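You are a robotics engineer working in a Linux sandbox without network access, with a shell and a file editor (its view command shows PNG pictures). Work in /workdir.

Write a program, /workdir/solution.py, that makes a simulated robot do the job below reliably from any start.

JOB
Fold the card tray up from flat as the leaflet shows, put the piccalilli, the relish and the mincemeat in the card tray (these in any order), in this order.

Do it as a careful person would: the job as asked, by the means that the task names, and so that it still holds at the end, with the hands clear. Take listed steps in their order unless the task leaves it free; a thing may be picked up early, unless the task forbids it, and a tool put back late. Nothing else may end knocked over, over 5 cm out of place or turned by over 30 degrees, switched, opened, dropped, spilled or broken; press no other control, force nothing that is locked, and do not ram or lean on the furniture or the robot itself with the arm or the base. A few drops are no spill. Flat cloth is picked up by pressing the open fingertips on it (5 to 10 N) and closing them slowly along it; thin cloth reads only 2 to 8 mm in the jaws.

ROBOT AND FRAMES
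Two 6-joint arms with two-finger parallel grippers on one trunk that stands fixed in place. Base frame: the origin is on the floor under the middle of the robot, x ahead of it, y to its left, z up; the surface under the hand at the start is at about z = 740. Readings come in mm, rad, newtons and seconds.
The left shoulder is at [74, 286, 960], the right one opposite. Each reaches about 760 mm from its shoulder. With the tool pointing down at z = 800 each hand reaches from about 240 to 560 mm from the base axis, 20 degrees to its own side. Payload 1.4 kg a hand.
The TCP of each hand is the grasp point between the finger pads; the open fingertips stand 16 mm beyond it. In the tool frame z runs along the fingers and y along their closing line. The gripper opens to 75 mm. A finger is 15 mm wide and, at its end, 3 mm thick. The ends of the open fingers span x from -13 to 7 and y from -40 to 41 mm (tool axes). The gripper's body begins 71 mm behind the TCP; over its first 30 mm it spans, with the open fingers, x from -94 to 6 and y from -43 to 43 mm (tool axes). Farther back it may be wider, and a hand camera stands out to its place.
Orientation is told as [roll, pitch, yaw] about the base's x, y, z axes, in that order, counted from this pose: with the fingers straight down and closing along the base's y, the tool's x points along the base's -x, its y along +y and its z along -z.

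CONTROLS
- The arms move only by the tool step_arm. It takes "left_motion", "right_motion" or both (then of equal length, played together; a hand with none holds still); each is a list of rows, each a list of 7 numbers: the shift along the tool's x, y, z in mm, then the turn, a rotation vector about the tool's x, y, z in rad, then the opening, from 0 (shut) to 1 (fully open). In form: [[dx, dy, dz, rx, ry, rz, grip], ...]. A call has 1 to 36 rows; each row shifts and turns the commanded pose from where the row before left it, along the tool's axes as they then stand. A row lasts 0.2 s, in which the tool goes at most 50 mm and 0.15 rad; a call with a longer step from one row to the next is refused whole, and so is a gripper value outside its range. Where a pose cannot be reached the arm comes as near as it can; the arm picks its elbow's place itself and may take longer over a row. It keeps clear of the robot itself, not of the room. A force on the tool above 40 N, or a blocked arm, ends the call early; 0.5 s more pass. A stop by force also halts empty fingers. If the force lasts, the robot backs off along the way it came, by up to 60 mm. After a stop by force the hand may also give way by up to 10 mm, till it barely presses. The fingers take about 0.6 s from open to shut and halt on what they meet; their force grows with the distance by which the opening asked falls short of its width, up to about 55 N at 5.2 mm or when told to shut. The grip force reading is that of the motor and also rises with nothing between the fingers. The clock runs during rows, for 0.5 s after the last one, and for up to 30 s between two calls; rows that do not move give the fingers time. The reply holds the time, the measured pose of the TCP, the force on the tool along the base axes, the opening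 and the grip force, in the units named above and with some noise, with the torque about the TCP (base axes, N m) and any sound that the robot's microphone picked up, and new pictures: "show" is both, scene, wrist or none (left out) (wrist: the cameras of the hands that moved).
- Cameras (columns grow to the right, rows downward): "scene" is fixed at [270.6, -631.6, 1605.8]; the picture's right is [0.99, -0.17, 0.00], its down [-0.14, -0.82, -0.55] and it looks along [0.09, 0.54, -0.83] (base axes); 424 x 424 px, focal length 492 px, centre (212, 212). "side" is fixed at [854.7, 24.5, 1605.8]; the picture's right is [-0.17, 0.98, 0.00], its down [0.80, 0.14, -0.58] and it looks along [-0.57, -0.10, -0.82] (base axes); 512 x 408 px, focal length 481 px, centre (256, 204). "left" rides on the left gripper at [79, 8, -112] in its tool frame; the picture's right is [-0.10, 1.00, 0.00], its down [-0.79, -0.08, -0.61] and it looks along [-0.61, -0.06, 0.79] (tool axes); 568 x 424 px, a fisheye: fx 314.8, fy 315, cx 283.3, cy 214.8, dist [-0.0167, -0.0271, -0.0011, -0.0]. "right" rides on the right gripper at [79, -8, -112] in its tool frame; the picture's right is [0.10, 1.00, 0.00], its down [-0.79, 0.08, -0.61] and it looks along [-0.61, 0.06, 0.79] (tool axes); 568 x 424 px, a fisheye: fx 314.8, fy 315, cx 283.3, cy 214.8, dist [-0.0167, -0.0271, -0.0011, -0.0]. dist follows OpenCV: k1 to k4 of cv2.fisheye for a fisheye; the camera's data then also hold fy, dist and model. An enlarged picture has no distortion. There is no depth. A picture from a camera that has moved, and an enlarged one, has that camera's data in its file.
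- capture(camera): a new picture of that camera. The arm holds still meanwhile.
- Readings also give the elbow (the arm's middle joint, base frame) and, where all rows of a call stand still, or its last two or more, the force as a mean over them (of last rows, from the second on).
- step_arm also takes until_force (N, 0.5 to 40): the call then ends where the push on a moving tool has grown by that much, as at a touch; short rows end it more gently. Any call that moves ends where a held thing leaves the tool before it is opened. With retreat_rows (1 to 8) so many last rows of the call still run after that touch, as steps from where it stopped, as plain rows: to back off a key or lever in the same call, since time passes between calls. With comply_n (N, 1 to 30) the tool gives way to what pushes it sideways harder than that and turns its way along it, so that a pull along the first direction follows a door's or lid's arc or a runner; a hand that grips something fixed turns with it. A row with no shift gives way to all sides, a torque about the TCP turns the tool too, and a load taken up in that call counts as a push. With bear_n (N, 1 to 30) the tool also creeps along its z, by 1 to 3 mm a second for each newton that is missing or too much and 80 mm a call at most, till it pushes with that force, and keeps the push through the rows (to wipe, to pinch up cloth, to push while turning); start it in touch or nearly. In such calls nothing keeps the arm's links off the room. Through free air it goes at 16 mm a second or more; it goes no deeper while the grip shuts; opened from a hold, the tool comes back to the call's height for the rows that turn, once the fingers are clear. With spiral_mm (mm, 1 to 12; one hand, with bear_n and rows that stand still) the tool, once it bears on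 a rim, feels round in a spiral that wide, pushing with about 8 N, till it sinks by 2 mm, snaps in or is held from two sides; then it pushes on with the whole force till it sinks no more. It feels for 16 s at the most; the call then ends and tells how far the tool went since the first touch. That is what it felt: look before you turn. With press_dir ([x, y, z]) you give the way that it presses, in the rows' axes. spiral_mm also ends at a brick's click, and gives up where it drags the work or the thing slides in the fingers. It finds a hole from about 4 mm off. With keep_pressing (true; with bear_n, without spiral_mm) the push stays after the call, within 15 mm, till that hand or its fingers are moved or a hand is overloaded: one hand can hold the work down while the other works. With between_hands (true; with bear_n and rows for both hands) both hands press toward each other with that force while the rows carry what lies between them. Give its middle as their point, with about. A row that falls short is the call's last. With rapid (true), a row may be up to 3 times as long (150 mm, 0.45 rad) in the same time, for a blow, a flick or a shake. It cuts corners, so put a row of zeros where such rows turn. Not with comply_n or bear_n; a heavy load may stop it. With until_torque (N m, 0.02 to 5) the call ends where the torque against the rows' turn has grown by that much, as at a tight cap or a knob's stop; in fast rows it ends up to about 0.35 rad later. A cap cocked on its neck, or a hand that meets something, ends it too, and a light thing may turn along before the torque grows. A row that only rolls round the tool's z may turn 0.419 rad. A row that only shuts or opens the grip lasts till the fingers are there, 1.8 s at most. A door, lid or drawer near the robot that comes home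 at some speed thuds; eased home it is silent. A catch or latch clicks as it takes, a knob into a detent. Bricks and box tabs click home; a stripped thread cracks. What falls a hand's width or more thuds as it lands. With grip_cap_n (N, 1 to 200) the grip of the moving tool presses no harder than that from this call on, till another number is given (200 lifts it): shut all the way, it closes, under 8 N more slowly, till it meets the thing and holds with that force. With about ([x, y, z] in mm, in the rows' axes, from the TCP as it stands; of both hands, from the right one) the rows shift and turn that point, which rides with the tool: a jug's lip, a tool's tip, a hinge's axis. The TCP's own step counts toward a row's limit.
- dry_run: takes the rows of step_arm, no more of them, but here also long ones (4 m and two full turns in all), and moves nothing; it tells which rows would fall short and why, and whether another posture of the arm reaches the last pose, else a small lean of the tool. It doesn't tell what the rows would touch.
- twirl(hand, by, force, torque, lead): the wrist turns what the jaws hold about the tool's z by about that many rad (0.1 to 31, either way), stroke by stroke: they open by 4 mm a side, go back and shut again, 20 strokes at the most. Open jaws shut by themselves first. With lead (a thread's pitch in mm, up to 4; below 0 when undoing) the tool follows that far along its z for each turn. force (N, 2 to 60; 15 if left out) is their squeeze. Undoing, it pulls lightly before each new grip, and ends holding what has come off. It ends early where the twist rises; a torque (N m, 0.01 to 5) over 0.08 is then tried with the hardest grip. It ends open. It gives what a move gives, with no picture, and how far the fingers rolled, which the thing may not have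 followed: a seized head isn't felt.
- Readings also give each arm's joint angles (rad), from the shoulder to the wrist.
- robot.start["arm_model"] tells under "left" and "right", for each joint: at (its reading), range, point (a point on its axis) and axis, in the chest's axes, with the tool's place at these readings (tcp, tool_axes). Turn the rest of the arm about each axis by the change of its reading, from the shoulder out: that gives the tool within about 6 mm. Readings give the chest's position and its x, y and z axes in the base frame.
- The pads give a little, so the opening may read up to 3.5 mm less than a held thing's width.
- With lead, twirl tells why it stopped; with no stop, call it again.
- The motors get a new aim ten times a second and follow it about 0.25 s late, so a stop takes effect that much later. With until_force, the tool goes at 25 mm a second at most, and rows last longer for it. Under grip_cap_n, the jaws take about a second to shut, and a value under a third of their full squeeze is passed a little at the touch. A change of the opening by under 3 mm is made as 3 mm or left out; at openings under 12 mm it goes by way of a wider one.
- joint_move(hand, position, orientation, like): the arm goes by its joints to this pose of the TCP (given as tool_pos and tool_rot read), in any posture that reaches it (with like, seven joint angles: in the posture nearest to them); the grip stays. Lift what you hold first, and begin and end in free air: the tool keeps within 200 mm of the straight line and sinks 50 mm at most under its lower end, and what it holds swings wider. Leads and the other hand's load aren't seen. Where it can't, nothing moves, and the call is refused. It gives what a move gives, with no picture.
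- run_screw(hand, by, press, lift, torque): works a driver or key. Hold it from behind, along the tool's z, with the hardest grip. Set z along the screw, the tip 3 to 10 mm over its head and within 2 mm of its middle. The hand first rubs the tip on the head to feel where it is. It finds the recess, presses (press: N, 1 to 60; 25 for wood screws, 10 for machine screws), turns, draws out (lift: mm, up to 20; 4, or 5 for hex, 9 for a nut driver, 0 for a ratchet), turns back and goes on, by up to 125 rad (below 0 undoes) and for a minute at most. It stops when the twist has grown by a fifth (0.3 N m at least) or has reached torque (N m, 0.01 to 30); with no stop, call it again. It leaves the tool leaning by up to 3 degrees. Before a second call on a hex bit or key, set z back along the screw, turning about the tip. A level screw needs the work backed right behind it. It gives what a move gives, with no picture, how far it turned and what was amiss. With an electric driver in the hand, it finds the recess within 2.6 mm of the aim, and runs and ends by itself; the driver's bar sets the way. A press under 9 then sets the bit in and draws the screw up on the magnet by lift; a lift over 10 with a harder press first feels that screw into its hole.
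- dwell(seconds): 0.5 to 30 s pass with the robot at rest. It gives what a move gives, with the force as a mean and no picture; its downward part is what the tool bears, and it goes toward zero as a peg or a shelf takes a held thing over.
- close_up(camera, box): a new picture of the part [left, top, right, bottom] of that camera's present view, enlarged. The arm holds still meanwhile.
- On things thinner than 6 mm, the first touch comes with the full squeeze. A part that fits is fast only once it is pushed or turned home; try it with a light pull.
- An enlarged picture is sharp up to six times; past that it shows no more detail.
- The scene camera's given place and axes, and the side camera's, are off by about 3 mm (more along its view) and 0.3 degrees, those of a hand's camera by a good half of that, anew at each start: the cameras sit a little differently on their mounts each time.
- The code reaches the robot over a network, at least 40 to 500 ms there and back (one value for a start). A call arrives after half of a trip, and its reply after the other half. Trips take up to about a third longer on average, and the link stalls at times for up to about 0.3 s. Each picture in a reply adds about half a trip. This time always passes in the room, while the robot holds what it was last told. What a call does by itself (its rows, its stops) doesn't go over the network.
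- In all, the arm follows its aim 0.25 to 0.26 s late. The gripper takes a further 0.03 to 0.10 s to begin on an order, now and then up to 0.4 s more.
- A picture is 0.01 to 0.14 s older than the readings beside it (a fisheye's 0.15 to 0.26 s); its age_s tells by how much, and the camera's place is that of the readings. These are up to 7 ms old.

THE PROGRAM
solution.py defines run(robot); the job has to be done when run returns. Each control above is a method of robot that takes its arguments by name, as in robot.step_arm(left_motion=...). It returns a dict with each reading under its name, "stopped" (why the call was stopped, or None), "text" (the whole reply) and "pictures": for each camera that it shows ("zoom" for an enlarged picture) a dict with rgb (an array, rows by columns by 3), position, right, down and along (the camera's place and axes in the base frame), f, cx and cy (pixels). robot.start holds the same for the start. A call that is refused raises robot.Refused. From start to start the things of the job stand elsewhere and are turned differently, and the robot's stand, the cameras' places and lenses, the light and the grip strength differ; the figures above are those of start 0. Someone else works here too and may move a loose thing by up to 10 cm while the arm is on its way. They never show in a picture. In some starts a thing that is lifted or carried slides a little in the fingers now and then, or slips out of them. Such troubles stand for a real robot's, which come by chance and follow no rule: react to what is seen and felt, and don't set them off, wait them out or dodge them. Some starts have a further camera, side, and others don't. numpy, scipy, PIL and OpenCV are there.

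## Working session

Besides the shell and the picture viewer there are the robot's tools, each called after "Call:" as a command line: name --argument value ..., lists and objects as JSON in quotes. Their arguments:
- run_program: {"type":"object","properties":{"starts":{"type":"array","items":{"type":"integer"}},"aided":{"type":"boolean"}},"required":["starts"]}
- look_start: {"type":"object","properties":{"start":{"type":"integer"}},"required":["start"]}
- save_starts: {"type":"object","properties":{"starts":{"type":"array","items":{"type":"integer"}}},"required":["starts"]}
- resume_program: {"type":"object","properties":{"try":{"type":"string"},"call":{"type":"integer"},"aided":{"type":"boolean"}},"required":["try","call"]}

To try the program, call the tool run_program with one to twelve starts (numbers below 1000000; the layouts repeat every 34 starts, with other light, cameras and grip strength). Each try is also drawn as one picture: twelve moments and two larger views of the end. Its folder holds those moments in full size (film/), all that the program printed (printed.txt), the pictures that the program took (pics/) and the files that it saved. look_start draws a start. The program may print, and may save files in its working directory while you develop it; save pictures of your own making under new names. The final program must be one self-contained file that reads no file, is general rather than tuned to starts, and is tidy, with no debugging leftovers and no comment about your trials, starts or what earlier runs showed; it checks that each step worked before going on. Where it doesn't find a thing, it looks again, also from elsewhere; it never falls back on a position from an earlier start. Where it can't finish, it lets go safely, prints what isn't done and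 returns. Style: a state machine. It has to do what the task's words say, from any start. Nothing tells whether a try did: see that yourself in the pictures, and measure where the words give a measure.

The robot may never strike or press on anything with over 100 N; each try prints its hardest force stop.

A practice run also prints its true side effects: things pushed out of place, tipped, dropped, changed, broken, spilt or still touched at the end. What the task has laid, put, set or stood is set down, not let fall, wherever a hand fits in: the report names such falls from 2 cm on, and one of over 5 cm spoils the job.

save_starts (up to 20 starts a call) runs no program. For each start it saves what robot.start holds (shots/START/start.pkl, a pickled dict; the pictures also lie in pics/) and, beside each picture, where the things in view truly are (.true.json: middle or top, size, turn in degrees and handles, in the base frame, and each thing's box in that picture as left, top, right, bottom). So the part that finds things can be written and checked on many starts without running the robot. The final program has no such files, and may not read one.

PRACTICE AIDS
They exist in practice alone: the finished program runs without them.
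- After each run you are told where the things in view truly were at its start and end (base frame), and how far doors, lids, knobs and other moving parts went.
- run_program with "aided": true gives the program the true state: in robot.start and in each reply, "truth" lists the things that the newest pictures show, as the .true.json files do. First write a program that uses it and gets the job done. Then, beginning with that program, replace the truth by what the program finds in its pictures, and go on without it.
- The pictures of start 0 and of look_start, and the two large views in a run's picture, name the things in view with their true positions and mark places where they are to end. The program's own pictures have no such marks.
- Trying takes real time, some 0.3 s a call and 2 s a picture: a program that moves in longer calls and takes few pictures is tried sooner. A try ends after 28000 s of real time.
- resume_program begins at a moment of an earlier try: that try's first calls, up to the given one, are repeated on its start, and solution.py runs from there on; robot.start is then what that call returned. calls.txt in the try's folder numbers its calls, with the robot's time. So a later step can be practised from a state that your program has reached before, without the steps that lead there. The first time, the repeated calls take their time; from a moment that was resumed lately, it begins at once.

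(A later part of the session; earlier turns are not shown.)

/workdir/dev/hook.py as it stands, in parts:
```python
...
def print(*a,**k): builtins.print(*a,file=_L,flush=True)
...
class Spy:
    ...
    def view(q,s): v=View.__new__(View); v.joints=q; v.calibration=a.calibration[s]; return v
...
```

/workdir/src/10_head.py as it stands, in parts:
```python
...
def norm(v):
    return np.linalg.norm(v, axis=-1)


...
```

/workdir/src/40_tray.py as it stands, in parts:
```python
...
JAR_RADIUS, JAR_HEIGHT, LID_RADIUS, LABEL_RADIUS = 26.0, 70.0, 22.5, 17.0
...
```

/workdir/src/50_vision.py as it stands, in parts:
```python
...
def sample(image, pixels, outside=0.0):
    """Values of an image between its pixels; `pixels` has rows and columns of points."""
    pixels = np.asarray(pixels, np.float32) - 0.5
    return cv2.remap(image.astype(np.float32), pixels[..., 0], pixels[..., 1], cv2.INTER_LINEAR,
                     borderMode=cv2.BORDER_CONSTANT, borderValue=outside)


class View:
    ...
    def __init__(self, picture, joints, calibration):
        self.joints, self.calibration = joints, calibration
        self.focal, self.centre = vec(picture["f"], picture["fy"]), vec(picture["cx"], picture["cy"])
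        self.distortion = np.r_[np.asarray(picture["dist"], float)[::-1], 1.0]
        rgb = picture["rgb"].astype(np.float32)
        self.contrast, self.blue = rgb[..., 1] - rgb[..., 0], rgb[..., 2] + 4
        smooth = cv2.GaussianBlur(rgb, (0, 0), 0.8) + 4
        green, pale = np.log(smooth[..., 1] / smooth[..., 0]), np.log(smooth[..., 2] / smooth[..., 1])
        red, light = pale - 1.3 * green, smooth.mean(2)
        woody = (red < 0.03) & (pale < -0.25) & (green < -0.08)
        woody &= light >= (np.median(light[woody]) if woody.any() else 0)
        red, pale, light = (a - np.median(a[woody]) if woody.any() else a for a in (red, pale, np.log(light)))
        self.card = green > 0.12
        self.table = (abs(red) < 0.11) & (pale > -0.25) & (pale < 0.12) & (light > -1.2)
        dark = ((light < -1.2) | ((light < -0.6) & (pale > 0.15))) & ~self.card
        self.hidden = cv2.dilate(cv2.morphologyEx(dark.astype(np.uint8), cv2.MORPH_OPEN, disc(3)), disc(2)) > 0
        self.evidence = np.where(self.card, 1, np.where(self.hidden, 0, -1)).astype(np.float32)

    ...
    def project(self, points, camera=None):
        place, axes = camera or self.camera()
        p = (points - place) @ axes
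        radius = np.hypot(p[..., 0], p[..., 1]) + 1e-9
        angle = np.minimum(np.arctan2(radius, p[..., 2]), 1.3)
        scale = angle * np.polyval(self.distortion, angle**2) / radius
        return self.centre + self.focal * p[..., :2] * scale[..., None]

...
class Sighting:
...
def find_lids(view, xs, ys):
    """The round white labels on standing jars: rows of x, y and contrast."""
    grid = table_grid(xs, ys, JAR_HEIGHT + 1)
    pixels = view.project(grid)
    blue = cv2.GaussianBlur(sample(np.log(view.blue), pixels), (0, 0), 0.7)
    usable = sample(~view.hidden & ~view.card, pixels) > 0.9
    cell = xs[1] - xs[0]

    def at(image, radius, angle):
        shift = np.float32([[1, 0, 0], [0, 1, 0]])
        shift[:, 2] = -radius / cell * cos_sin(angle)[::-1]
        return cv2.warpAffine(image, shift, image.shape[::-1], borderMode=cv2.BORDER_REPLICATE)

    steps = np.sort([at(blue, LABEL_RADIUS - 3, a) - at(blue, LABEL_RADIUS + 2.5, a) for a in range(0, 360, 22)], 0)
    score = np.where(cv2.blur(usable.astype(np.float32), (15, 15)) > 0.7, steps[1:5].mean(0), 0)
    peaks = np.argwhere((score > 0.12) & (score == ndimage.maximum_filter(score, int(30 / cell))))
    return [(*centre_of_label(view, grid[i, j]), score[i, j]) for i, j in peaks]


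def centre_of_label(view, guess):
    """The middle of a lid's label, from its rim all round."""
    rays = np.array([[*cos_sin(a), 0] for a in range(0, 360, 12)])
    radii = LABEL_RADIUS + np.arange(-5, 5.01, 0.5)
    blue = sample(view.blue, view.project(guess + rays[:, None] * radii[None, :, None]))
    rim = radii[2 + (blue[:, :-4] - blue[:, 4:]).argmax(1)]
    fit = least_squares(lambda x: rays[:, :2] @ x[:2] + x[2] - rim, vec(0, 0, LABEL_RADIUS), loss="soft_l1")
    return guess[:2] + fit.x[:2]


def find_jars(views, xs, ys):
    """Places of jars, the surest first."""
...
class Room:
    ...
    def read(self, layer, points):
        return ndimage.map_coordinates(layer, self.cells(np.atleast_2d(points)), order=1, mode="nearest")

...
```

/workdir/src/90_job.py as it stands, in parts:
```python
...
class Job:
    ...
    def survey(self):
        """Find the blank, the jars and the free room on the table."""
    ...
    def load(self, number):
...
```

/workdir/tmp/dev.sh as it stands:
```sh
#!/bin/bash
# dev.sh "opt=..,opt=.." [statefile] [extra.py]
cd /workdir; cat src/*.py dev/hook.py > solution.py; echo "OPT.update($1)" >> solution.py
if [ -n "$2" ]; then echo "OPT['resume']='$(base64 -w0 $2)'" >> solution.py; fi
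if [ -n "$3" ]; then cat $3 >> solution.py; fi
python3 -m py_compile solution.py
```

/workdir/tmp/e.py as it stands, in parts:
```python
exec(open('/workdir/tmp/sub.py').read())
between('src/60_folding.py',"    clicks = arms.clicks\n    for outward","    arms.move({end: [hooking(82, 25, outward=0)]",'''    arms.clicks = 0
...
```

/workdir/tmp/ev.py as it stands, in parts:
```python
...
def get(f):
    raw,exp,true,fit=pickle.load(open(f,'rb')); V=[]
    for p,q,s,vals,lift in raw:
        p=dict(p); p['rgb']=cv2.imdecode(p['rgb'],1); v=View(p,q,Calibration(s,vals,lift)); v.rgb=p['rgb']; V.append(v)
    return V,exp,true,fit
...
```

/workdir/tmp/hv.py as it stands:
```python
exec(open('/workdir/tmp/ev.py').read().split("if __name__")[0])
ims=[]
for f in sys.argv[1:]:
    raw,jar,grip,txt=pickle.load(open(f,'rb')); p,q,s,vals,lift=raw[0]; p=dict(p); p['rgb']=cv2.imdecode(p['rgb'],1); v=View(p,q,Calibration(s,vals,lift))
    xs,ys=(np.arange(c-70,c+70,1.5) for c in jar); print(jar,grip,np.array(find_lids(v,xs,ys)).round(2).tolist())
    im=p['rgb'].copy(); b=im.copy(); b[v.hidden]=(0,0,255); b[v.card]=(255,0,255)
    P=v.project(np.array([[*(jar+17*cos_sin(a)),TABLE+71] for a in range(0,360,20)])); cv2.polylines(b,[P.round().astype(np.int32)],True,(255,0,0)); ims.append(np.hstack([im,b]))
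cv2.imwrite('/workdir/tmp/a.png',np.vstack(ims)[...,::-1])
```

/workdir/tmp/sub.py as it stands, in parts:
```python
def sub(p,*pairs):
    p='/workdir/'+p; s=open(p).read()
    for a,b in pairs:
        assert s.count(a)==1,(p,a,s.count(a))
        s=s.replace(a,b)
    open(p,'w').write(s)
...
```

```bash
cd /workdir; cat src/30_motion.py src/40_tray.py
```

```text
# ------------------------------------------------------------------------ motion

ROWS_PER_CALL = 36


@dataclass
class Way:
    """A waypoint: the tool point `tip` is at `at`, with the tool's axes `axes`.

    The joints are soft, so a force or torque that the tip is to exert is turned
    into a command that lies beyond the pose.  What is None stays as it was,
    except that a waypoint without `force` and `torque` exerts none.
    """
    at: tuple = None
    axes: np.ndarray = None
    opening: float = None
    rows: int = 1
    tip: np.ndarray = None
    force: tuple = None
    torque: tuple = None
    keep: bool = False


def wait(rows=2, opening=None):
    """Rows in which the pose and the push stay as they are."""
    return Way(opening=opening, rows=rows, keep=True)


@dataclass
class Aim:
    """What an arm is told in one row: true pose, push, opening, and the pose to command."""
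    position: np.ndarray
    axes: np.ndarray
    wrench: np.ndarray
    opening: float
    tip: np.ndarray
    command: tuple = None


class Arms:
    """Moves both arms along waypoints that are given in a frame on the table."""

    def __init__(self, robot):
        self.robot = robot
        self.reply = robot.start
        self.frame = Frame()
        self.calibration = {s: Calibration(s) for s in SIGNS}
        self.aim = {}
        self.clicks = 0             # heard since an end was rolled
        self.exact = False
        self.surroundings = None
        for sign in SIGNS:
            self.take_command(sign, read_pose(self.reply, sign), self.width(sign))

    # ---- readings

    def width(self, sign):
        return min(FULL, self.reply[HANDS[sign] + "_width"])

    def grip_force(self, sign):
        return self.reply[HANDS[sign] + "_grip_force"]

    def joints(self, sign):
        return inverse(*read_pose(self.reply, sign), sign)[0]

    def motor_torques(self, sign):
        hand = HANDS[sign]
        wrench = np.r_[self.reply[hand + "_wrist_force"], 1e3 * vec(*self.reply[hand + "_wrist_torque"])]
        return -jacobian(self.joints(sign), sign).T @ wrench

    def force(self, sign):
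        """The force that the tip exerts, in the frame's axes."""
        jac = jacobian(self.joints(sign), sign)
        lever = read_pose(self.reply, sign)[1] @ self.aim[sign].tip
        per_newton = jac[:3].T + jac[3:].T @ np.cross(lever, np.eye(3)).T
        force = np.linalg.lstsq(per_newton / JOINT_FRICTION[:, None],
                                self.motor_torques(sign) / JOINT_FRICTION, rcond=None)[0]
        return force @ self.frame.axes

    def where(self, sign):
        """Where the last waypoint's tip truly is, in the frame."""
        q = self.joints(sign) - self.motor_torques(sign) / LINK_STIFFNESS
        position, axes = self.calibration[sign].true_pose(q)
        return self.frame.from_base(position + axes @ self.aim[sign].tip)

    # ---- planning

    def take_command(self, sign, command, opening):
        """Go on from a commanded pose, with no push."""
        position, axes = self.calibration[sign].true_pose(inverse(*command, sign)[0])
        self.aim[sign] = Aim(position, axes, np.zeros(6), opening, TIP, command)

    def recalibrated(self):
        for sign, aim in list(self.aim.items()):
            self.take_command(sign, aim.command, aim.opening)

    def resolve(self, way, last):
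        """The aim at the end of a waypoint."""
        tip = last.tip if way.keep else TIP if way.tip is None else way.tip
        axes = last.axes if way.axes is None else self.frame.axes @ way.axes
        point = last.position + last.axes @ tip if way.at is None else self.frame.to_base(way.at)
        wrench = last.wrench
        if not way.keep:
            force, torque = (self.frame.axes @ vec(*(v or (0, 0, 0))) for v in (way.force, way.torque))
            wrench = np.r_[force, np.cross(axes @ tip, force) + torque]
        opening = last.opening if way.opening is None else way.opening
        return Aim(point - axes @ tip, axes, wrench, opening, tip)

    def commanded_joints(self, sign, aim):
        """Joint angles to command for an aim, and the room (about mm) left to their limits."""
        q, spare = self.calibration[sign].joints(aim.position, aim.axes)
        if aim.wrench.any():
            q = q + jacobian(q, sign).T @ aim.wrench * (1 / SERVO_STIFFNESS + 1 / LINK_STIFFNESS)
        return q, min(3 * spare + 6, 200 * (q - JOINT_LOW).min(), 200 * (JOINT_HIGH - q).min())

    def room(self, sign, ways):
        """The least room that an arm has at these waypoints: to its limits, a force stop and what is about."""
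        aim, least = self.aim[sign], np.inf
        for way in ways:
            aim = self.resolve(way, aim)
            q, room = self.commanded_joints(sign, aim)
            least = min(least, room, gap_to_platform(q, sign))
            if aim.wrench.any():
                resting = self.calibration[sign].joints(aim.position, aim.axes)[0]
                least = min(least, max(0, 52 - loudest_reading(resting, sign, aim.wrench[:3])))
            if self.surroundings:
                balls = hand_balls(aim.position, aim.axes, aim.opening), wrist_balls(aim.position, aim.axes, sign)
                centres, radii = map(np.concatenate, zip(*balls))
                least = min(least, (self.surroundings.clearance(centres) - radii).min() - 10)
        return least

    def roomiest(self, options, build, enough=14):
        """The first option whose waypoints {hand: ways} have enough room, else the roomiest."""
        best, most = None, -np.inf
        for option in options:
            room = min(self.room(sign, ways) for sign, ways in build(option).items())
            if room >= enough:
                return option
            if room > most:
                best, most = option, room
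        return best

    def interpolate(self, sign, ways):
        """One aim for each row."""
        last, aims = self.aim[sign], []
        for way in ways:
            end = self.resolve(way, last)
            start, stop = (a.position + a.axes @ end.tip for a in (last, end))
            turn = to_rotvec(last.axes.T @ end.axes)
            q, room = self.commanded_joints(sign, end)
            if room < min(-12, self.commanded_joints(sign, last)[1] - 2):
                raise Trouble(f"a pose is out of the {HANDS[sign]} arm's reach")
            command = forward(q, sign)
            rows = int(np.ceil(max(way.rows, norm(command[0] - last.command[0]) / 30, norm(stop - start) / 30,
                                   norm(to_rotvec(last.command[1].T @ command[1])) / 0.11)))
            for part in np.arange(1, rows + 1) / rows:
                axes = last.axes @ from_rotvec(turn * part)
                aim = Aim(start + (stop - start) * part - axes @ end.tip, axes,
                          last.wrench + (end.wrench - last.wrench) * part,
                          last.opening + (end.opening - last.opening) * part, end.tip)
                q = np.clip(self.commanded_joints(sign, aim)[0], JOINT_LOW + 0.01, JOINT_HIGH - 0.01)
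                aim.command = forward(q, sign)
                aims.append(aim)
            last = aims[-1]
        return aims

    def as_rows(self, sign, aims):
        (position, axes), rows = self.aim[sign].command, []
        for aim in aims:
            shift, turn = (aim.command[0] - position) @ axes, to_rotvec(axes.T @ aim.command[1])
            shift, turn = shift / max(1, norm(shift) / 49), turn / max(1, norm(turn) / 0.149)
            position, axes = position + axes @ shift, axes @ from_rotvec(turn)
            aim.command = position, axes
            rows.append([*map(float, shift), *map(float, turn), float(np.clip(aim.opening / FULL, 0, 1))])
        return rows

    # ---- moving

    def call(self, control, **arguments):
        """Use a control that moves, and keep its readings and the clicks that were heard."""
        try:
            self.reply = getattr(self.robot, control)(**arguments)
        except self.robot.Refused as refusal:
            raise Trouble(f"a move was refused: {refusal}") from refusal
        self.clicks += sum(heard.count("click") for heard in re.findall(r"heard: (.*)", self.reply["text"]))

    def resync(self):
        """A stop resets the commanded poses to about where the arms are."""
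        self.exact = False
        for sign in SIGNS:
            self.take_command(sign, read_pose(self.reply, sign), self.aim[sign].opening)

    def make_exact(self):
        """In free air, give the commanded poses outright, so that they are known again after a stop."""
        for sign in () if self.exact else SIGNS:
            position, axes = self.aim[sign].command
            turn = Rotation.from_matrix(axes @ DOWN).as_euler("xyz")
            self.call("joint_move", hand=HANDS[sign], position=position.tolist(), orientation=turn.tolist())
        self.exact = True

    def dwell(self, seconds):
        self.call("dwell", seconds=seconds)

    def move(self, ways, carrying=False):
        """Play the waypoints {hand: ways} together.

        The robot stops where a grip slackens.  On card that is part of the work, and the
        move goes on from that row; when `carrying` it raises Trouble, as does any other stop.
        """
        plan = {sign: self.interpolate(sign, w) for sign, w in ways.items()}
        length = max(map(len, plan.values()))
        for sign in SIGNS:
            aims = plan.setdefault(sign, [self.aim[sign]])
            aims += aims[-1:] * (length - len(aims))
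        done = slackened = 0
        while done < length:
            batch = {sign: [replace(a) for a in aims[done:done + ROWS_PER_CALL]] for sign, aims in plan.items()}
            self.call("step_arm", **{HANDS[s] + "_motion": self.as_rows(s, aims) for s, aims in batch.items()})
            stopped, fell_short = self.reply["stopped"], "out of reach" in self.reply["text"]
            row = re.search(r"row (\d+)", stopped or "")
            played = min(int(row[1]) if row else ROWS_PER_CALL, length - done)
            for sign, aims in batch.items():
                self.aim[sign] = aims[played - 1]
            done += played
            if stopped or fell_short:
                self.resync()
                if fell_short or carrying or "left the tool" not in stopped or slackened > 8:
                    raise Trouble(stopped or "a move fell short")
                done, slackened = done - 1, slackened + 1

    def attempt(self, ways):
        """Like move, but gives False in place of Trouble."""
        try:
            self.move(ways)
        except Trouble:
            return False
        return True

    def land(self, ways, push=9):
        """Set fingertips down {hand: way} by a move straight down; gives where they came to rest."""
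        depth = dict.fromkeys(ways, 9)

        def at(sign, height, rows):
            return replace(ways[sign], at=vec(*ways[sign].at) + vec(0, 0, height), rows=rows)

        self.move({s: [at(s, 35, 1), at(s, 10, 2), at(s, -depth[s], 4), wait()] for s in ways})
        for _ in range(4):
            loose = [s for s in ways if -self.force(s)[2] < push]
            if not loose:
                break
            for sign in loose:
                depth[sign] += 3
            self.move({s: [at(s, -depth[s], 2), wait(1)] for s in loose})
        return {sign: self.where(sign) for sign in ways}

    def picture(self, sign):
        picture = self.robot.capture(camera=HANDS[sign])["pictures"][HANDS[sign]]
        return View(picture, self.joints(sign), self.calibration[sign])


class Rehearsal(Arms):
    """Goes through steps without moving, and keeps the least room that the arms would have in them."""

    def __init__(self, arms, frame):
        super().__init__(arms.robot)
        self.calibration, self.surroundings, self.frame = arms.calibration, arms.surroundings, frame
        self.aim = {s: self.resolve(Way((0, s * 220, 140), DOWN), self.aim[s]) for s in SIGNS}
        self.least = np.inf

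    def width(self, sign):
        return CARD

    def force(self, sign):
        return vec(0, 0, -np.inf)

    def where(self, sign):
        aim = self.aim[sign]
        return np.maximum(self.frame.from_base(aim.position + aim.axes @ aim.tip), vec(-np.inf, -np.inf, 0))

    def dwell(self, seconds):
        pass

    def move(self, ways, carrying=False):
        for sign, path in ways.items():
            self.least = min(self.least, self.room(sign, path))
            for way in path:
                self.aim[sign] = self.resolve(way, self.aim[sign])


# -------------------------------------------------------------------------- tray

CARD = 3.0                                  # thickness; the hinges lie in its middle
HALF_WIDTH, HALF_LENGTH = 56.5, 113.3       # of the base
WALL_HEIGHT, WALL_END = 48.5, 110.0         # of a long wall; the ears hinge on its ends
OUTER, TOP, INNER = 48.0, 6.8, 46.1         # the three panels of an end
TABS = 2                                    # on the edge of each end's last panel
BLANK_WIDTH = HALF_WIDTH + WALL_HEIGHT      # half sizes of the flat blank
BLANK_LENGTH = HALF_LENGTH + OUTER + TOP + INNER
JAR_RADIUS, JAR_HEIGHT, LID_RADIUS, LABEL_RADIUS = 26.0, 70.0, 22.5, 17.0


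def box(a0, a1, b0, b1):
    return [(a0, b0), (a1, b0), (a1, b1), (a0, b1)]


def sample_outline(corners, step=5.0):
    """Points along a counter-clockwise outline, and the outward normals there."""
    points, normals = [], []
    for a, b in zip(np.array(corners, float), np.roll(corners, -1, 0)):
        length = norm(b - a)
        along = (b - a) / length
        for t in np.linspace(2.5, length - 2.5, int(length / step)):
            points.append(a + t * along)
            normals.append((along[1], -along[0]))
    return np.array(points), np.array(normals)


def split_outline(corners, step=30.0):
    """The outline with its long sides split, as a fisheye bends them."""
    sides = zip(np.array(corners, float), np.roll(corners, -1, 0))
    return np.vstack([np.linspace(a, b, int(norm(b - a) / step) + 1, endpoint=False) for a, b in sides])


EAR_SHAPE = [(3.5, 0), (46, 0), (44.5, 27), (30.5, 52), (7.5, 52), (3.5, 48)]
END_SHAPES = [box(-58.3, 58.3, 0, OUTER), box(-54, 54, 0, TOP), [(-54, 0), (54, 0), (51.3, INNER), (-51.3, INNER)]]
SHAPES = ([box(-HALF_WIDTH, HALF_WIDTH, -HALF_LENGTH, HALF_LENGTH)]
          + [box(0, WALL_HEIGHT, -WALL_END, WALL_END), EAR_SHAPE, EAR_SHAPE] * 2 + END_SHAPES * 2)
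OUTLINES = [split_outline(shape) for shape in SHAPES]


def edge_samples():
    """Panel, place and normal of points on the panels' edges, leaving out the tabs."""
    rows = []
    for panel, shape in enumerate(SHAPES):
        for point, normal in zip(*sample_outline(shape)):
            if not (shape is END_SHAPES[2] and normal[1] > 0.9 and 18 < abs(point[0]) < 42):
                rows.append([panel, *point, *normal])
    rows = np.array(rows)
    return rows[:, 0].astype(int), rows[:, 1:3], rows[:, 3:5]


EDGE_PANELS, EDGE_POINTS, EDGE_NORMALS = edge_samples()

# A tray is told by 15 numbers: x, y and yaw of its frame, and its hinges (0 flat, 90 folded).
POSE = [0, 1, 2]
WALL = {1: 3, -1: 4}
EAR = {(1, 1): 5, (1, -1): 6, (-1, 1): 7, (-1, -1): 8}      # by end and side
CHAIN = {1: [9, 10, 11], -1: [12, 13, 14]}                  # outer, top and inner hinge


class Tray:
    def __init__(self, values):
        self.values = np.array(values, float)

    @classmethod
    def flat(cls, frame):
        return cls([frame.x, frame.y, frame.yaw] + [0] * 12)

    @property
    def frame(self):
        return Frame(*self.values[POSE])

    def wall(self, side):
        return self.values[WALL[side]]

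    def ear(self, end, side):
        return self.values[EAR[end, side]]

    def outer(self, end):
        return self.values[CHAIN[end][0]]

    def flap(self, end):
        """Angle between the table and the last panel of an end."""
        return self.values[CHAIN[end]].sum()

    def but(self, index, value):
        values = self.values.copy()
        values[index] = value
        return Tray(values)

    def at(self, frame):
        return self.but(POSE, astuple(frame))

    def panels(self):
        """For each panel: its origin, its two axes and the normal of its inner face."""
        x, y, z = np.eye(3)
        panels = [(z * CARD / 2, x, y, z)]
        for side in SIGNS:
            c, s = cos_sin(self.wall(side))
            hinge, up, inward = vec(side * HALF_WIDTH, 0, CARD / 2), side * c * x + s * z, c * z - side * s * x
            panels.append((hinge, up, y, inward))
            for end in SIGNS:
                c, s = cos_sin(self.ear(end, side))
                panels.append((hinge + end * WALL_END * y, up, end * c * y + s * inward, c * inward - end * s * y))
        for end in SIGNS:
            hinge = vec(0, end * HALF_LENGTH, CARD / 2)
            for length, angle in zip((OUTER, TOP, INNER), np.cumsum(self.values[CHAIN[end]])):
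                c, s = cos_sin(angle)
                panels.append((hinge, x, end * c * y + s * z, c * z - end * s * y))
                hinge = hinge + length * panels[-1][2]
        panels = np.array(panels) @ self.frame.axes.T
        panels[:, 0] += self.frame.origin
        return panels

    def faces(self, eye):
        """The panels as they are seen from `eye`: each by the face that looks that way."""
        panels = self.panels()
        facing = np.sign(((eye - panels[:, 0]) * panels[:, 3]).sum(1))
        panels[:, 0] += facing[:, None] * panels[:, 3] * CARD / 2
        return panels

    def edges(self, eye):
        """The edge samples in the base frame, and their outward normals."""
        faces = self.faces(eye)[EDGE_PANELS]
        span = faces[:, 1:3]
        return (faces[:, 0] + np.einsum("nk,nki->ni", EDGE_POINTS, span),
                np.einsum("nk,nki->ni", EDGE_NORMALS, span))

    def polygons(self, eye):
        return [face[0] + outline @ face[1:3] for face, outline in zip(self.faces(eye), OUTLINES)]
```

```bash
cd /workdir; cp -r src tmp/src_ctx11; cat tmp/sub.py; cat tmp/lid.py | head -40; cat tmp/ev.py | head -30; cat dev/hook.py
```

```text
def sub(p,*pairs):
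    p='/workdir/'+p; s=open(p).read()
    for a,b in pairs:
        assert s.count(a)==1,(p,a,s.count(a))
        s=s.replace(a,b)
    open(p,'w').write(s)
def between(p,a,b,new):
    p='/workdir/'+p; s=open(p).read(); i=s.index(a); j=s.index(b,i) if b else len(s); open(p,'w').write(s[:i]+new+s[j:])
exec(open('/workdir/tmp/ev.py').read().split("if __name__")[0])
def feats(v,k):
    r=v.rgb.astype(np.float32)+4; return r[...,2]/r[...,0]**k*100**k
data=[]
# look pickles with jar truth from the log (before any park moves) 
for d in sorted(glob.glob('/workdir/runs/09[3]*')+glob.glob('/workdir/runs/08[67]*')):
    T=open(d+'/log.txt').read(); L=sorted(glob.glob(d+'/look*.pkl'))
    for f in L[1:3]+L[-3:]:
        V=get(f)[0]; data.append((f,V))
import itertools
xs,ys=np.arange(200,640,1.5),np.arange(-500,500,1.5)
S={k:[] for k in (0,0.5,1)}; F={k:[] for k in S}
for f,V in data[::2]:
    found={}
    for k in S:
        for v in V: v.blue=feats(v,k)
        found[k]=[np.array(find_lids(v,xs,ys)).reshape(-1,3) for v in V]
    allp=np.vstack([np.vstack(found[k]) for k in S]); jars=[]
    while len(allp):
        near=norm(allp[:,None,:2]-allp[None,:,:2])<10; b=(near@allp[:,2]).argmax()
        if (near@allp[:,2])[b]<2.0: break
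        jars.append(allp[near[b],:2].mean(0)); allp=allp[norm(allp[:,:2]-jars[-1])>40]
    for i,v in enumerate(V):
        for j in jars:
            sc={k:max([l[2] for l in found[k][i] if norm(l[:2]-j)<10]+[0]) for k in S}
            if max(sc.values())>0:
                for k in S: S[k].append(sc[k])
        for k in S: F[k]+=[l[2] for l in found[k][i] if all(norm(l[:2]-j)>14 for j in jars)]
for k in S: print(k,len(S[k]),np.percentile(S[k],[2,5,10,25,50,90]).round(2).tolist(),'false',len(F[k]),np.sort(F[k])[-8:].round(2).tolist())
raw,jar,grip,txt=pickle.load(open('/workdir/runs/094_start9/hover362.pkl','rb')); p,q,s,vals,lift=raw[0]; p=dict(p); p['rgb']=cv2.imdecode(p['rgb'],1); v=View(p,q,Calibration(s,vals,lift)); v.rgb=p['rgb']
for k in S:
    v.blue=feats(v,k); print(k,np.array(find_lids(v,*(np.arange(c-70,c+70,1.5) for c in jar))).round(2).tolist())
import sys,pickle,zlib,glob,re,os
src=''.join(open(f).read() for f in sorted(glob.glob('/workdir/src/*.py')))
exec(src)
for f in os.environ.get('X','').split(): exec(open(f).read())
np.set_printoptions(precision=1,suppress=True,linewidth=200)
def looks(pat):
    for d in sorted(glob.glob('/workdir/runs/'+pat)):
        steps=[(int(m[1]),m[2]) for m in re.finditer(r'^@(\d+) t\d+ (.*)',open(d+'/log.txt').read(),re.M)]
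        for f in sorted(glob.glob(d+'/look*.pkl')):
            n=int(f[-7:-4]); lab=[s for k,s in steps if k<n]
            yield f,(lab[-1] if lab else '')
def get(f):
    raw,exp,true,fit=pickle.load(open(f,'rb')); V=[]
    for p,q,s,vals,lift in raw:
        p=dict(p); p['rgb']=cv2.imdecode(p['rgb'],1); v=View(p,q,Calibration(s,vals,lift)); v.rgb=p['rgb']; V.append(v)
    return V,exp,true,fit
if __name__=='__main__':
    res=collections.defaultdict(list)
    for pat in ('087*','093*'):
      for f,lab in looks(pat):
        raw,exp,true,fit=pickle.load(open(f,'rb'))
        if true is not None and len(raw)==4: res[lab.split()[0]].append(fit-true)
    for k,v in res.items():
        v=np.array(v); print('%-12s'%k,len(v),'mean',np.nanmean(v[:,:5],0),'sd',np.nanstd(v[:,:5],0),'max',np.nanmax(abs(v[:,[0,1,2,3,4,9,12]]),0))


# ======== dev hook
import pickle, builtins, base64, zlib, time, traceback
np.set_printoptions(precision=1,suppress=True,linewidth=200)
_L=open('log.txt','w')
def print(*a,**k): builtins.print(*a,file=_L,flush=True)
OPT=dict(truth_hinges=False,stop=None,resume=None,verbose=False,save_views=True,first=None)
class Spy:
    def __init__(s,r): s.r=r; s.n=0; s.truth={}; s.start=r.start; s.Refused=r.Refused; s.pics=[]; s.note(r.start); s.t=0
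    def note(s,r):
        for x in r.get('truth') or []: s.truth[x['name']]=x
        s.t=r.get('t',s.t if hasattr(s,'t') else 0)
    def __getattr__(s,name):
        def call(**k):
            s.n+=1; r=getattr(s.r,name)(**k); s.note(r)
            x=[l[:110] for l in r['text'].split('\n') if l and not l.startswith(('stops so','t:','left_','right_','chest','left joints','right joints','stopped','picture','truth','left:','right:'))]
            if r.get('stopped') or (x and name!='capture'): print('   #%d'%s.n,name,(r.get('stopped') or '')[:110],*x)
            return r
        return call
def true_tray(spy,ref=None):
    T=spy.truth
    if 'card tray' not in T: return None
    t=T['card tray']; ref=0 if ref is None else ref; yaw=(t['yaw']-90-ref+90)%180-90+ref; flip=abs((t['yaw']-90-yaw+180)%360-180)<90
    f={'front':'back','back':'front','left':'right','right':'left'} if flip else {}
    g=lambda n:T.get('card tray '+' '.join(f.get(w,w) for w in n.split()),{'now':np.nan})['now']
    return Tray([*t['centre'][:2],yaw,g('back wall'),g('front wall')]+[g(f'{e} {s} ear') for e in('left','right') for s in('back','front')]+[g(f'{e} {n}') for e in('left','right') for n in('outer wall','wall top','inner wall')])
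def fmt(v):
    r=lambda a:' '.join('%.0f'%x for x in a)
    return f'{v[0]:.0f},{v[1]:.0f},{v[2]:.1f} W {r(v[3:5])} E {r(v[5:9])} L {r(v[9:12])} R {r(v[12:15])}'
_fit=fit_tray; _pic=Arms.picture; _move=Arms.move
def picture(self,sign):
    p=self.robot.capture(camera=HANDS[sign])['pictures'][HANDS[sign]]; v=self.last_view=View(p,self.joints(sign),self.calibration[sign])
    v.raw={k:(cv2.imencode('.png',x)[1] if k=='rgb' else x) for k,x in p.items()}; return v
Arms.picture=picture
def raw(views): return [(v.raw,v.joints,v.calibration.sign,v.calibration.values.copy(),v.calibration.tip_lift) for v in views]
def fit_tray(views,expected,*a,**k):
    spy=JOB.arms.robot; t0=time.time(); tray,share=_fit(views,expected,*a,**k); T=true_tray(spy,tray.values[2])
    if OPT['save_views']: pickle.dump((raw(views),expected.values,None if T is None else T.values,tray.values),open('look%03d.pkl'%spy.n,'wb'))
    if T is None: print('   fit',fmt(tray.values),'%.2f'%share)
    else:
        e=tray.values-T.values; print('   true',fmt(T.values),'| err',e[:3],{i:round(x) for i,x in enumerate(e) if i>2 and abs(x)>(1.5 if i<5 else 7)},'%.2f'%share,'tilt',spy.truth['card tray']['tilt'])
        if OPT['truth_hinges']: tray=tray.but(slice(3,15),np.where(np.isnan(T.values[3:]),tray.values[3:],T.values[3:])); share=1
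    return tray,share
_call=Arms.call
def status(self,hands):
    spy=self.robot; s='   #%d '%spy.n
    for g in hands:
        A=self.aim[g]; p=self.where(g); s+=f"{HANDS[g][0]} {p.round()} e{(p-self.frame.from_base(A.position+A.axes@A.tip)).round()} F{self.force(g).round()} w{self.width(g):.0f} g{self.grip_force(g):.0f} "
    if spy.truth and OPT.get('peek',True):
        spy.note(spy.r.capture(camera=HANDS[list(hands)[0]])); spy.n+=1; s+='\n        '+fmt(true_tray(spy,self.frame.yaw).values)+' t%d'%spy.truth['card tray']['tilt']
    print(s)
PEND=None
def call(self,*a,**k):
    global PEND
    if PEND and PEND[0]: status(self,PEND[1])
    if PEND: PEND[0]=True
    _call(self,*a,**k)
Arms.call=call
def move(self,ways,*a,**k):
    global ROWS_PER_CALL,PEND
    split=LABEL in OPT.get('split',()) or STATE in OPT.get('split',()); ROWS_PER_CALL=OPT.get('rows',3) if split else 36
    PEND=[False,list(ways)] if split else None
    try: _move(self,ways,*a,**k)
    finally: PEND=None
    v=OPT['verbose']
    if split or v and (STATE in v or LABEL in v): status(self,ways)
Arms.move=move
_hover=Mover.hover
def hover(self,jar,grip):
    r=_hover(self,jar,grip); spy=self.arms.robot
    pickle.dump((raw([self.arms.last_view]),jar,grip,jars_text(JOB)),open('hover%03d.pkl'%spy.n,'wb'))
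    if r is None or norm(r-jar)>8: print('   hover',jar,grip,'saw',r)
    return r
Mover.hover=hover
def enc(x):
    if isinstance(x,Frame): return ('F',astuple(x))
    return ('N',x.__name__,hasattr(x,'__self__')) if callable(x) else x
def dec(job,x):
    if isinstance(x,tuple) and x and x[0]=='F': return Frame(*x[1])
    if isinstance(x,tuple) and x and x[0]=='N': return getattr(job,x[1]) if x[2] else globals()[x[1]]
    return x
def snapshot(job):
    d=dict(job.__dict__); d.pop('survey',None); a=d.pop('arms'); A={k:v for k,v in a.__dict__.items() if k not in('robot','reply','surroundings','last_view')}
    if job.tuned: d['batches']=[]
    d['batches']=[(astuple(f),[(s.view.joints,s.view.calibration.sign,s.place,s.axes,s.weights) for s in S]) for f,S in d['batches']]
    d['tray']=job.tray and job.tray.values; d['home']=job.home and astuple(job.home); d['room']={k:v.astype(np.float16) for k,v in a.surroundings.__dict__.items()}
    d['tries']={tuple(map(enc,k)):v for k,v in job.tries.items()}
    A['frame']=astuple(A['frame']); A['calibration']={s:(c.values,c.tip_lift) for s,c in A['calibration'].items()}; A['aim']={s:dict(x.__dict__) for s,x in A['aim'].items()}
    return d,A
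def restore(job,d,A):
    a=job.arms; a.__dict__.update(A); a.frame=Frame(*A['frame']); a.calibration={s:Calibration(s,*c) for s,c in A['calibration'].items()}; a.aim={s:Aim(**x) for s,x in A['aim'].items()}
    job.__dict__.update(d); job.tray=Tray(d['tray']); job.home=Frame(*d['home']); room=Room.__new__(Room); room.__dict__.update({k:v.astype(float) for k,v in d['room'].items()}); del job.room
    a.surroundings=room; job.tries=collections.Counter({tuple(dec(job,x) for x in k):v for k,v in d['tries'].items()})
    def view(q,s): v=View.__new__(View); v.joints=q; v.calibration=a.calibration[s]; return v
    job.batches=[(Frame(*f),[Sighting(view(q,s),*r) for q,s,*r in S]) for f,S in d['batches']]
def jars_text(job):
    T=job.arms.robot.truth; s=str(np.array(job.jars).round().astype(int).tolist()).replace(' ','')
    return s+' true '+' '.join('%d,%d,%d'%(*T[n]['centre'][:2],T[n]['centre'][2]-775)+(' TILT%d'%T[n]['tilt'] if T[n]['tilt']>2 else '') for n in('piccalilli','relish','mincemeat') if n in T) if T else s
def wrap(name):
    f=getattr(Job,name)
    def g(self,*a):
        global STATE,LABEL
        spy=self.arms.robot; label=(a[0].__name__,*[x for x in a[1:] if not isinstance(x,Frame)]) if name=='fold' else (name,*a); STATE=label[0]; LABEL=label
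        if name not in('decide','look'):
            print('@%d t%.0f'%(spy.n,spy.t),*label)
            if self.home: open('state%03d.pkl'%spy.n,'wb').write(zlib.compress(pickle.dumps((spy.n,name,tuple(map(enc,a)),*snapshot(self)))))
            if name=='recover' and OPT.get('no_recover'): return None
            SEEN[label]+=1
            if label[0] in OPT.get('once',()) and SEEN[label]>1: return None
            if SEEN[label]>OPT.get('most',9) and name not in('recover','seek_jars'): return None
            if OPT['stop'] and label[:len(OPT['stop'])]==OPT['stop']: return None
        r=f(self,*a)
        if name=='survey' and self.home: print('   blank',fmt(self.tray.values)[:16],'home',astuple(self.home),'jars',jars_text(self))
        if name=='seek_jars' or name=='look' and self.loaded(): print('   jars',jars_text(self))
        if name=='tune':
            C=self.arms.calibration; fr,S=self.batches[-1]
            print('   res',np.array([norm(s.view.camera()[0]+200*s.view.camera()[1][:,2]-self.tray.frame.to_base(s.place+200*s.axes[:,2])) for s in S]).max().round(1),len(S),'lift',np.array([C[s].tip_lift for s in SIGNS]))
        return r
    g.__name__=name; setattr(Job,name,g)
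LABEL=None; SEEN=collections.Counter()
for _n in 'survey seek_jars look tune decide drag fold park load recover finish stand_up'.split():
    if hasattr(Job,_n): wrap(_n)
def run(robot):
    global JOB,STATE
    STATE=''; spy=Spy(robot)
    if OPT['resume']:
        n,name,a,d,A=pickle.loads(zlib.decompress(base64.b64decode(OPT['resume']))); spy.n=n
        spy.start=spy.dwell(seconds=.5); JOB=Job(spy); restore(JOB,d,A); nxt=OPT['first'] or (name,*[dec(JOB,x) for x in a])
        JOB.survey=lambda:(getattr(JOB,nxt[0]),*nxt[1:])
    else: JOB=Job(spy)
    try: JOB.run()
    except SystemExit: pass
    except Exception: print(traceback.format_exc()); raise
    print('end #%d t%.0f'%(spy.n,spy.t),'clicks',JOB.arms.clicks)
```

```bash
cd /workdir; cat > tmp/p1.py <<'E'
exec(open('/workdir/tmp/sub.py').read())
sub('src/50_vision.py',
("""        self.contrast, self.blue = rgb[..., 1] - rgb[..., 0], rgb[..., 2] + 4
""","""        self.contrast = rgb[..., 1] - rgb[..., 0]
        self.blue, self.chroma = np.log(rgb[..., 2] + 4), np.log((rgb[..., 2] + 4) / (rgb[..., 0] + 4))
"""),
('''    """The round white labels on standing jars: rows of x, y and contrast."""''',
'''    """The round white labels on standing jars, brighter or paler than the gold round them: x, y and contrast."""'''),
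("""    blue = cv2.GaussianBlur(sample(np.log(view.blue), pixels), (0, 0), 0.7)
""","""    white = cv2.GaussianBlur(np.dstack([sample(view.blue, pixels), 2 * sample(view.chroma, pixels)]), (0, 0), 0.7)
"""),
("""    def at(image, radius, angle):
""","""    def at(radius, angle):
"""),
("""cv2.warpAffine(image, shift, image.shape[::-1], borderMode""","""cv2.warpAffine(white, shift, usable.shape[::-1], borderMode"""),
("""    steps = np.sort([at(blue, LABEL_RADIUS - 3, a) - at(blue, LABEL_RADIUS + 2.5, a) for a in range(0, 360, 22)], 0)
""","""    steps = [np.maximum(*cv2.split(at(LABEL_RADIUS - 3, a) - at(LABEL_RADIUS + 2.5, a))) for a in range(0, 360, 22)]
    steps = np.sort(steps, 0)
"""),
("""    blue = sample(view.blue, view.project(guess + rays[:, None] * radii[None, :, None]))
    rim = radii[2 + (blue[:, :-4] - blue[:, 4:]).argmax(1)]
""","""    pale = sample(np.exp(view.chroma), view.project(guess + rays[:, None] * radii[None, :, None]))
    rim = radii[2 + (pale[:, :-4] - pale[:, 4:]).argmax(1)]
"""))
E
python3 tmp/p1.py; python3 tmp/hv.py runs/094_start9/hover362.pkl
cat > tmp/lid2.py <<'E'
exec(open('/workdir/tmp/ev.py').read().split("if __name__")[0])
import time
old={}; exec(''.join(open(f).read() for f in sorted(glob.glob('/workdir/tmp/src_ctx11/*.py'))),old)
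xs,ys=np.arange(170,780,1.5),np.arange(-620,620,1.5)
print(glob.glob('/workdir/runs/074*/survey.pkl')[:2])
for d in sorted(glob.glob('/workdir/runs/09[3]*')+glob.glob('/workdir/runs/08[67]*')):
    L=sorted(glob.glob(d+'/look*.pkl'))
    for f in L[1:2]+L[-1:]:
        raw=pickle.load(open(f,'rb'))[0]; V=get(f)[0]; O=[]
        for p,q,s,vals,lift in raw:
            p=dict(p); p['rgb']=cv2.imdecode(p['rgb'],1); O.append(old['View'](p,q,old['Calibration'](s,vals,lift)))
        t=time.time(); lids=np.array([l for v in V for l in find_lids(v,xs,ys)]).reshape(-1,3); a=find_jars(V,xs,ys); b=old['find_jars'](O,xs,ys)
        false=[l[2] for l in lids if all(norm(l[:2]-j)>14 for j in a)]
        print(f[14:],len(a),len(b),[round(min(norm(j-k) for k in b),1) if b else None for j in a],[round(lids[norm(lids[:,:2]-j)<14,2].sum(),1) for j in a],'false',np.sort(false)[-3:].round(2).tolist())
E
python3 tmp/lid2.py 2>&1 | sed 's/np.float64(\([^)]*\))/\1/g'
```

```text
[ 552.1 -180.6] (-1, 120, 0) [[551.57, -179.66, 0.66]]
['/workdir/runs/074_start33/survey.pkl', '/workdir/runs/074_start16/survey.pkl']
086_start16/look048.pkl 3 3 [0.2, 0.3, 0.1] [2.5, 2.0, 1.9] false [0.17, 0.23, 0.23]
086_start16/look265.pkl 3 3 [0.1, 0.4, 0.1] [2.6, 1.9, 1.8] false [0.13, 0.22, 0.23]
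086_start19/look056.pkl 2 2 [0.1, 0.2] [2.1, 1.6] false [0.18, 0.21, 0.31]
086_start19/look605.pkl 2 2 [0.0, 0.5] [4.5, 4.0] false [0.26]
086_start2/look065.pkl 3 3 [0.2, 0.2, 0.8] [1.5, 1.0, 0.8] false [0.16]
086_start2/look584.pkl 2 2 [0.4, 0.1] [5.2, 1.0] false [0.14, 0.16, 0.69]
086_start21/look057.pkl 1 1 [0.9] [1.9] false [0.19, 0.24, 0.43]
086_start21/look287.pkl 1 1 [0.3] [2.1] false [0.16, 0.2, 0.45]
086_start30/look055.pkl 2 2 [0.3, 0.1] [1.4, 0.8] false [0.14, 0.3]
086_start30/look519.pkl 2 2 [0.2, 0.3] [1.5, 0.8] false [0.12, 0.32]
086_start5/look051.pkl 2 2 [0.1, 0.5] [1.3, 0.9] false [0.13, 0.14, 0.53]
086_start5/look252.pkl 2 2 [0.3, 0.6] [1.1, 1.0] false [0.14, 0.14, 0.55]
087_start16/look043.pkl 3 3 [0.1, 0.1, 0.1] [2.5, 1.9, 1.9] false [0.14, 0.23, 0.27]
087_start16/look324.pkl 3 3 [0.1, 1.1, 0.1] [2.3, 1.4, 1.3] false [0.18, 0.19, 0.26]
087_start20/look064.pkl 2 2 [0.0, 0.2] [1.8, 0.9] false [0.19, 0.27]
087_start20/look215.pkl 1 1 [0.2] [0.9] false [0.16, 0.17, 0.52]
087_start21/look056.pkl 1 1 [0.9] [1.8] false [0.15, 0.19, 0.45]
087_start21/look439.pkl 3 3 [0.1, 0.3, 0.0] [5.7, 5.2, 5.1] false [0.14, 0.18, 0.2]
087_start29/look054.pkl 0 0 [] [] false [0.25, 0.29, 0.48]
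087_start29/look469.pkl 3 3 [0.2, 0.2, 0.5] [5.6, 5.2, 5.2] false [0.15]
087_start7/look064.pkl 1 1 [0.1] [1.1] false [0.19, 0.38, 0.48]
087_start7/look464.pkl 3 3 [0.2, 0.1, 0.3] [5.1, 4.8, 4.5] false [0.15, 0.17, 0.33]
087_start8/look066.pkl 2 2 [0.3, 0.3] [1.9, 1.7] false [0.18, 0.23, 0.32]
087_start8/look210.pkl 1 1 [0.2] [0.9] false [0.19, 0.38, 0.46]
093_start1/look044.pkl 2 2 [0.0, 0.2] [1.2, 1.0] false [0.15, 0.27, 0.55]
093_start1/look369.pkl 3 3 [0.2, 0.0, 0.4] [5.4, 5.1, 4.8] false [0.14, 0.2, 0.28]
093_start10/look065.pkl 1 1 [0.1] [1.1] false [0.18, 0.27]
093_start10/look411.pkl 3 3 [0.2, 0.2, 0.3] [5.0, 4.9, 4.6] false [0.14]
093_start20/look064.pkl 2 2 [0.1, 0.1] [1.8, 0.8] false [0.13, 0.13, 0.18]
093_start20/look439.pkl 3 3 [0.1, 0.6, 0.1] [5.3, 5.1, 5.1] false [0.22, 0.22, 0.27]
093_start3/look055.pkl 1 1 [0.2] [0.9] false [0.16, 0.5]
093_start3/look364.pkl 3 3 [0.4, 0.0, 0.4] [5.3, 4.9, 4.8] false [0.16]
093_start4/look056.pkl 1 1 [0.8] [2.6] false [0.19, 0.35, 0.54]
093_start4/look377.pkl 3 3 [0.1, 0.2, 0.7] [5.3, 5.0, 5.0] false [0.2]
093_start6/look061.pkl 2 2 [0.1, 0.2] [1.1, 0.9] false [0.14, 0.16, 0.26]
093_start6/look397.pkl 3 3 [0.5, 0.1, 0.7] [4.5, 4.5, 4.2] false [0.16]
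093_start8/look056.pkl 2 2 [0.2, 0.0] [1.9, 1.2] false [0.19, 0.32, 0.47]
093_start8/look316.pkl 2 2 [0.2, 0.2] [2.0, 1.4] false [0.2, 0.31, 0.53]
093_start9/look056.pkl 2 2 [0.2, 0.4] [1.5, 1.0] false [0.16, 0.21, 0.32]
093_start9/look430.pkl 2 2 [0.0, 0.4] [1.4, 1.1] false [0.18, 0.22, 0.34]
```

```bash
cd /workdir; tmp/dev.sh "most=3"; wc -l solution.py
```

```text
2026 solution.py
```

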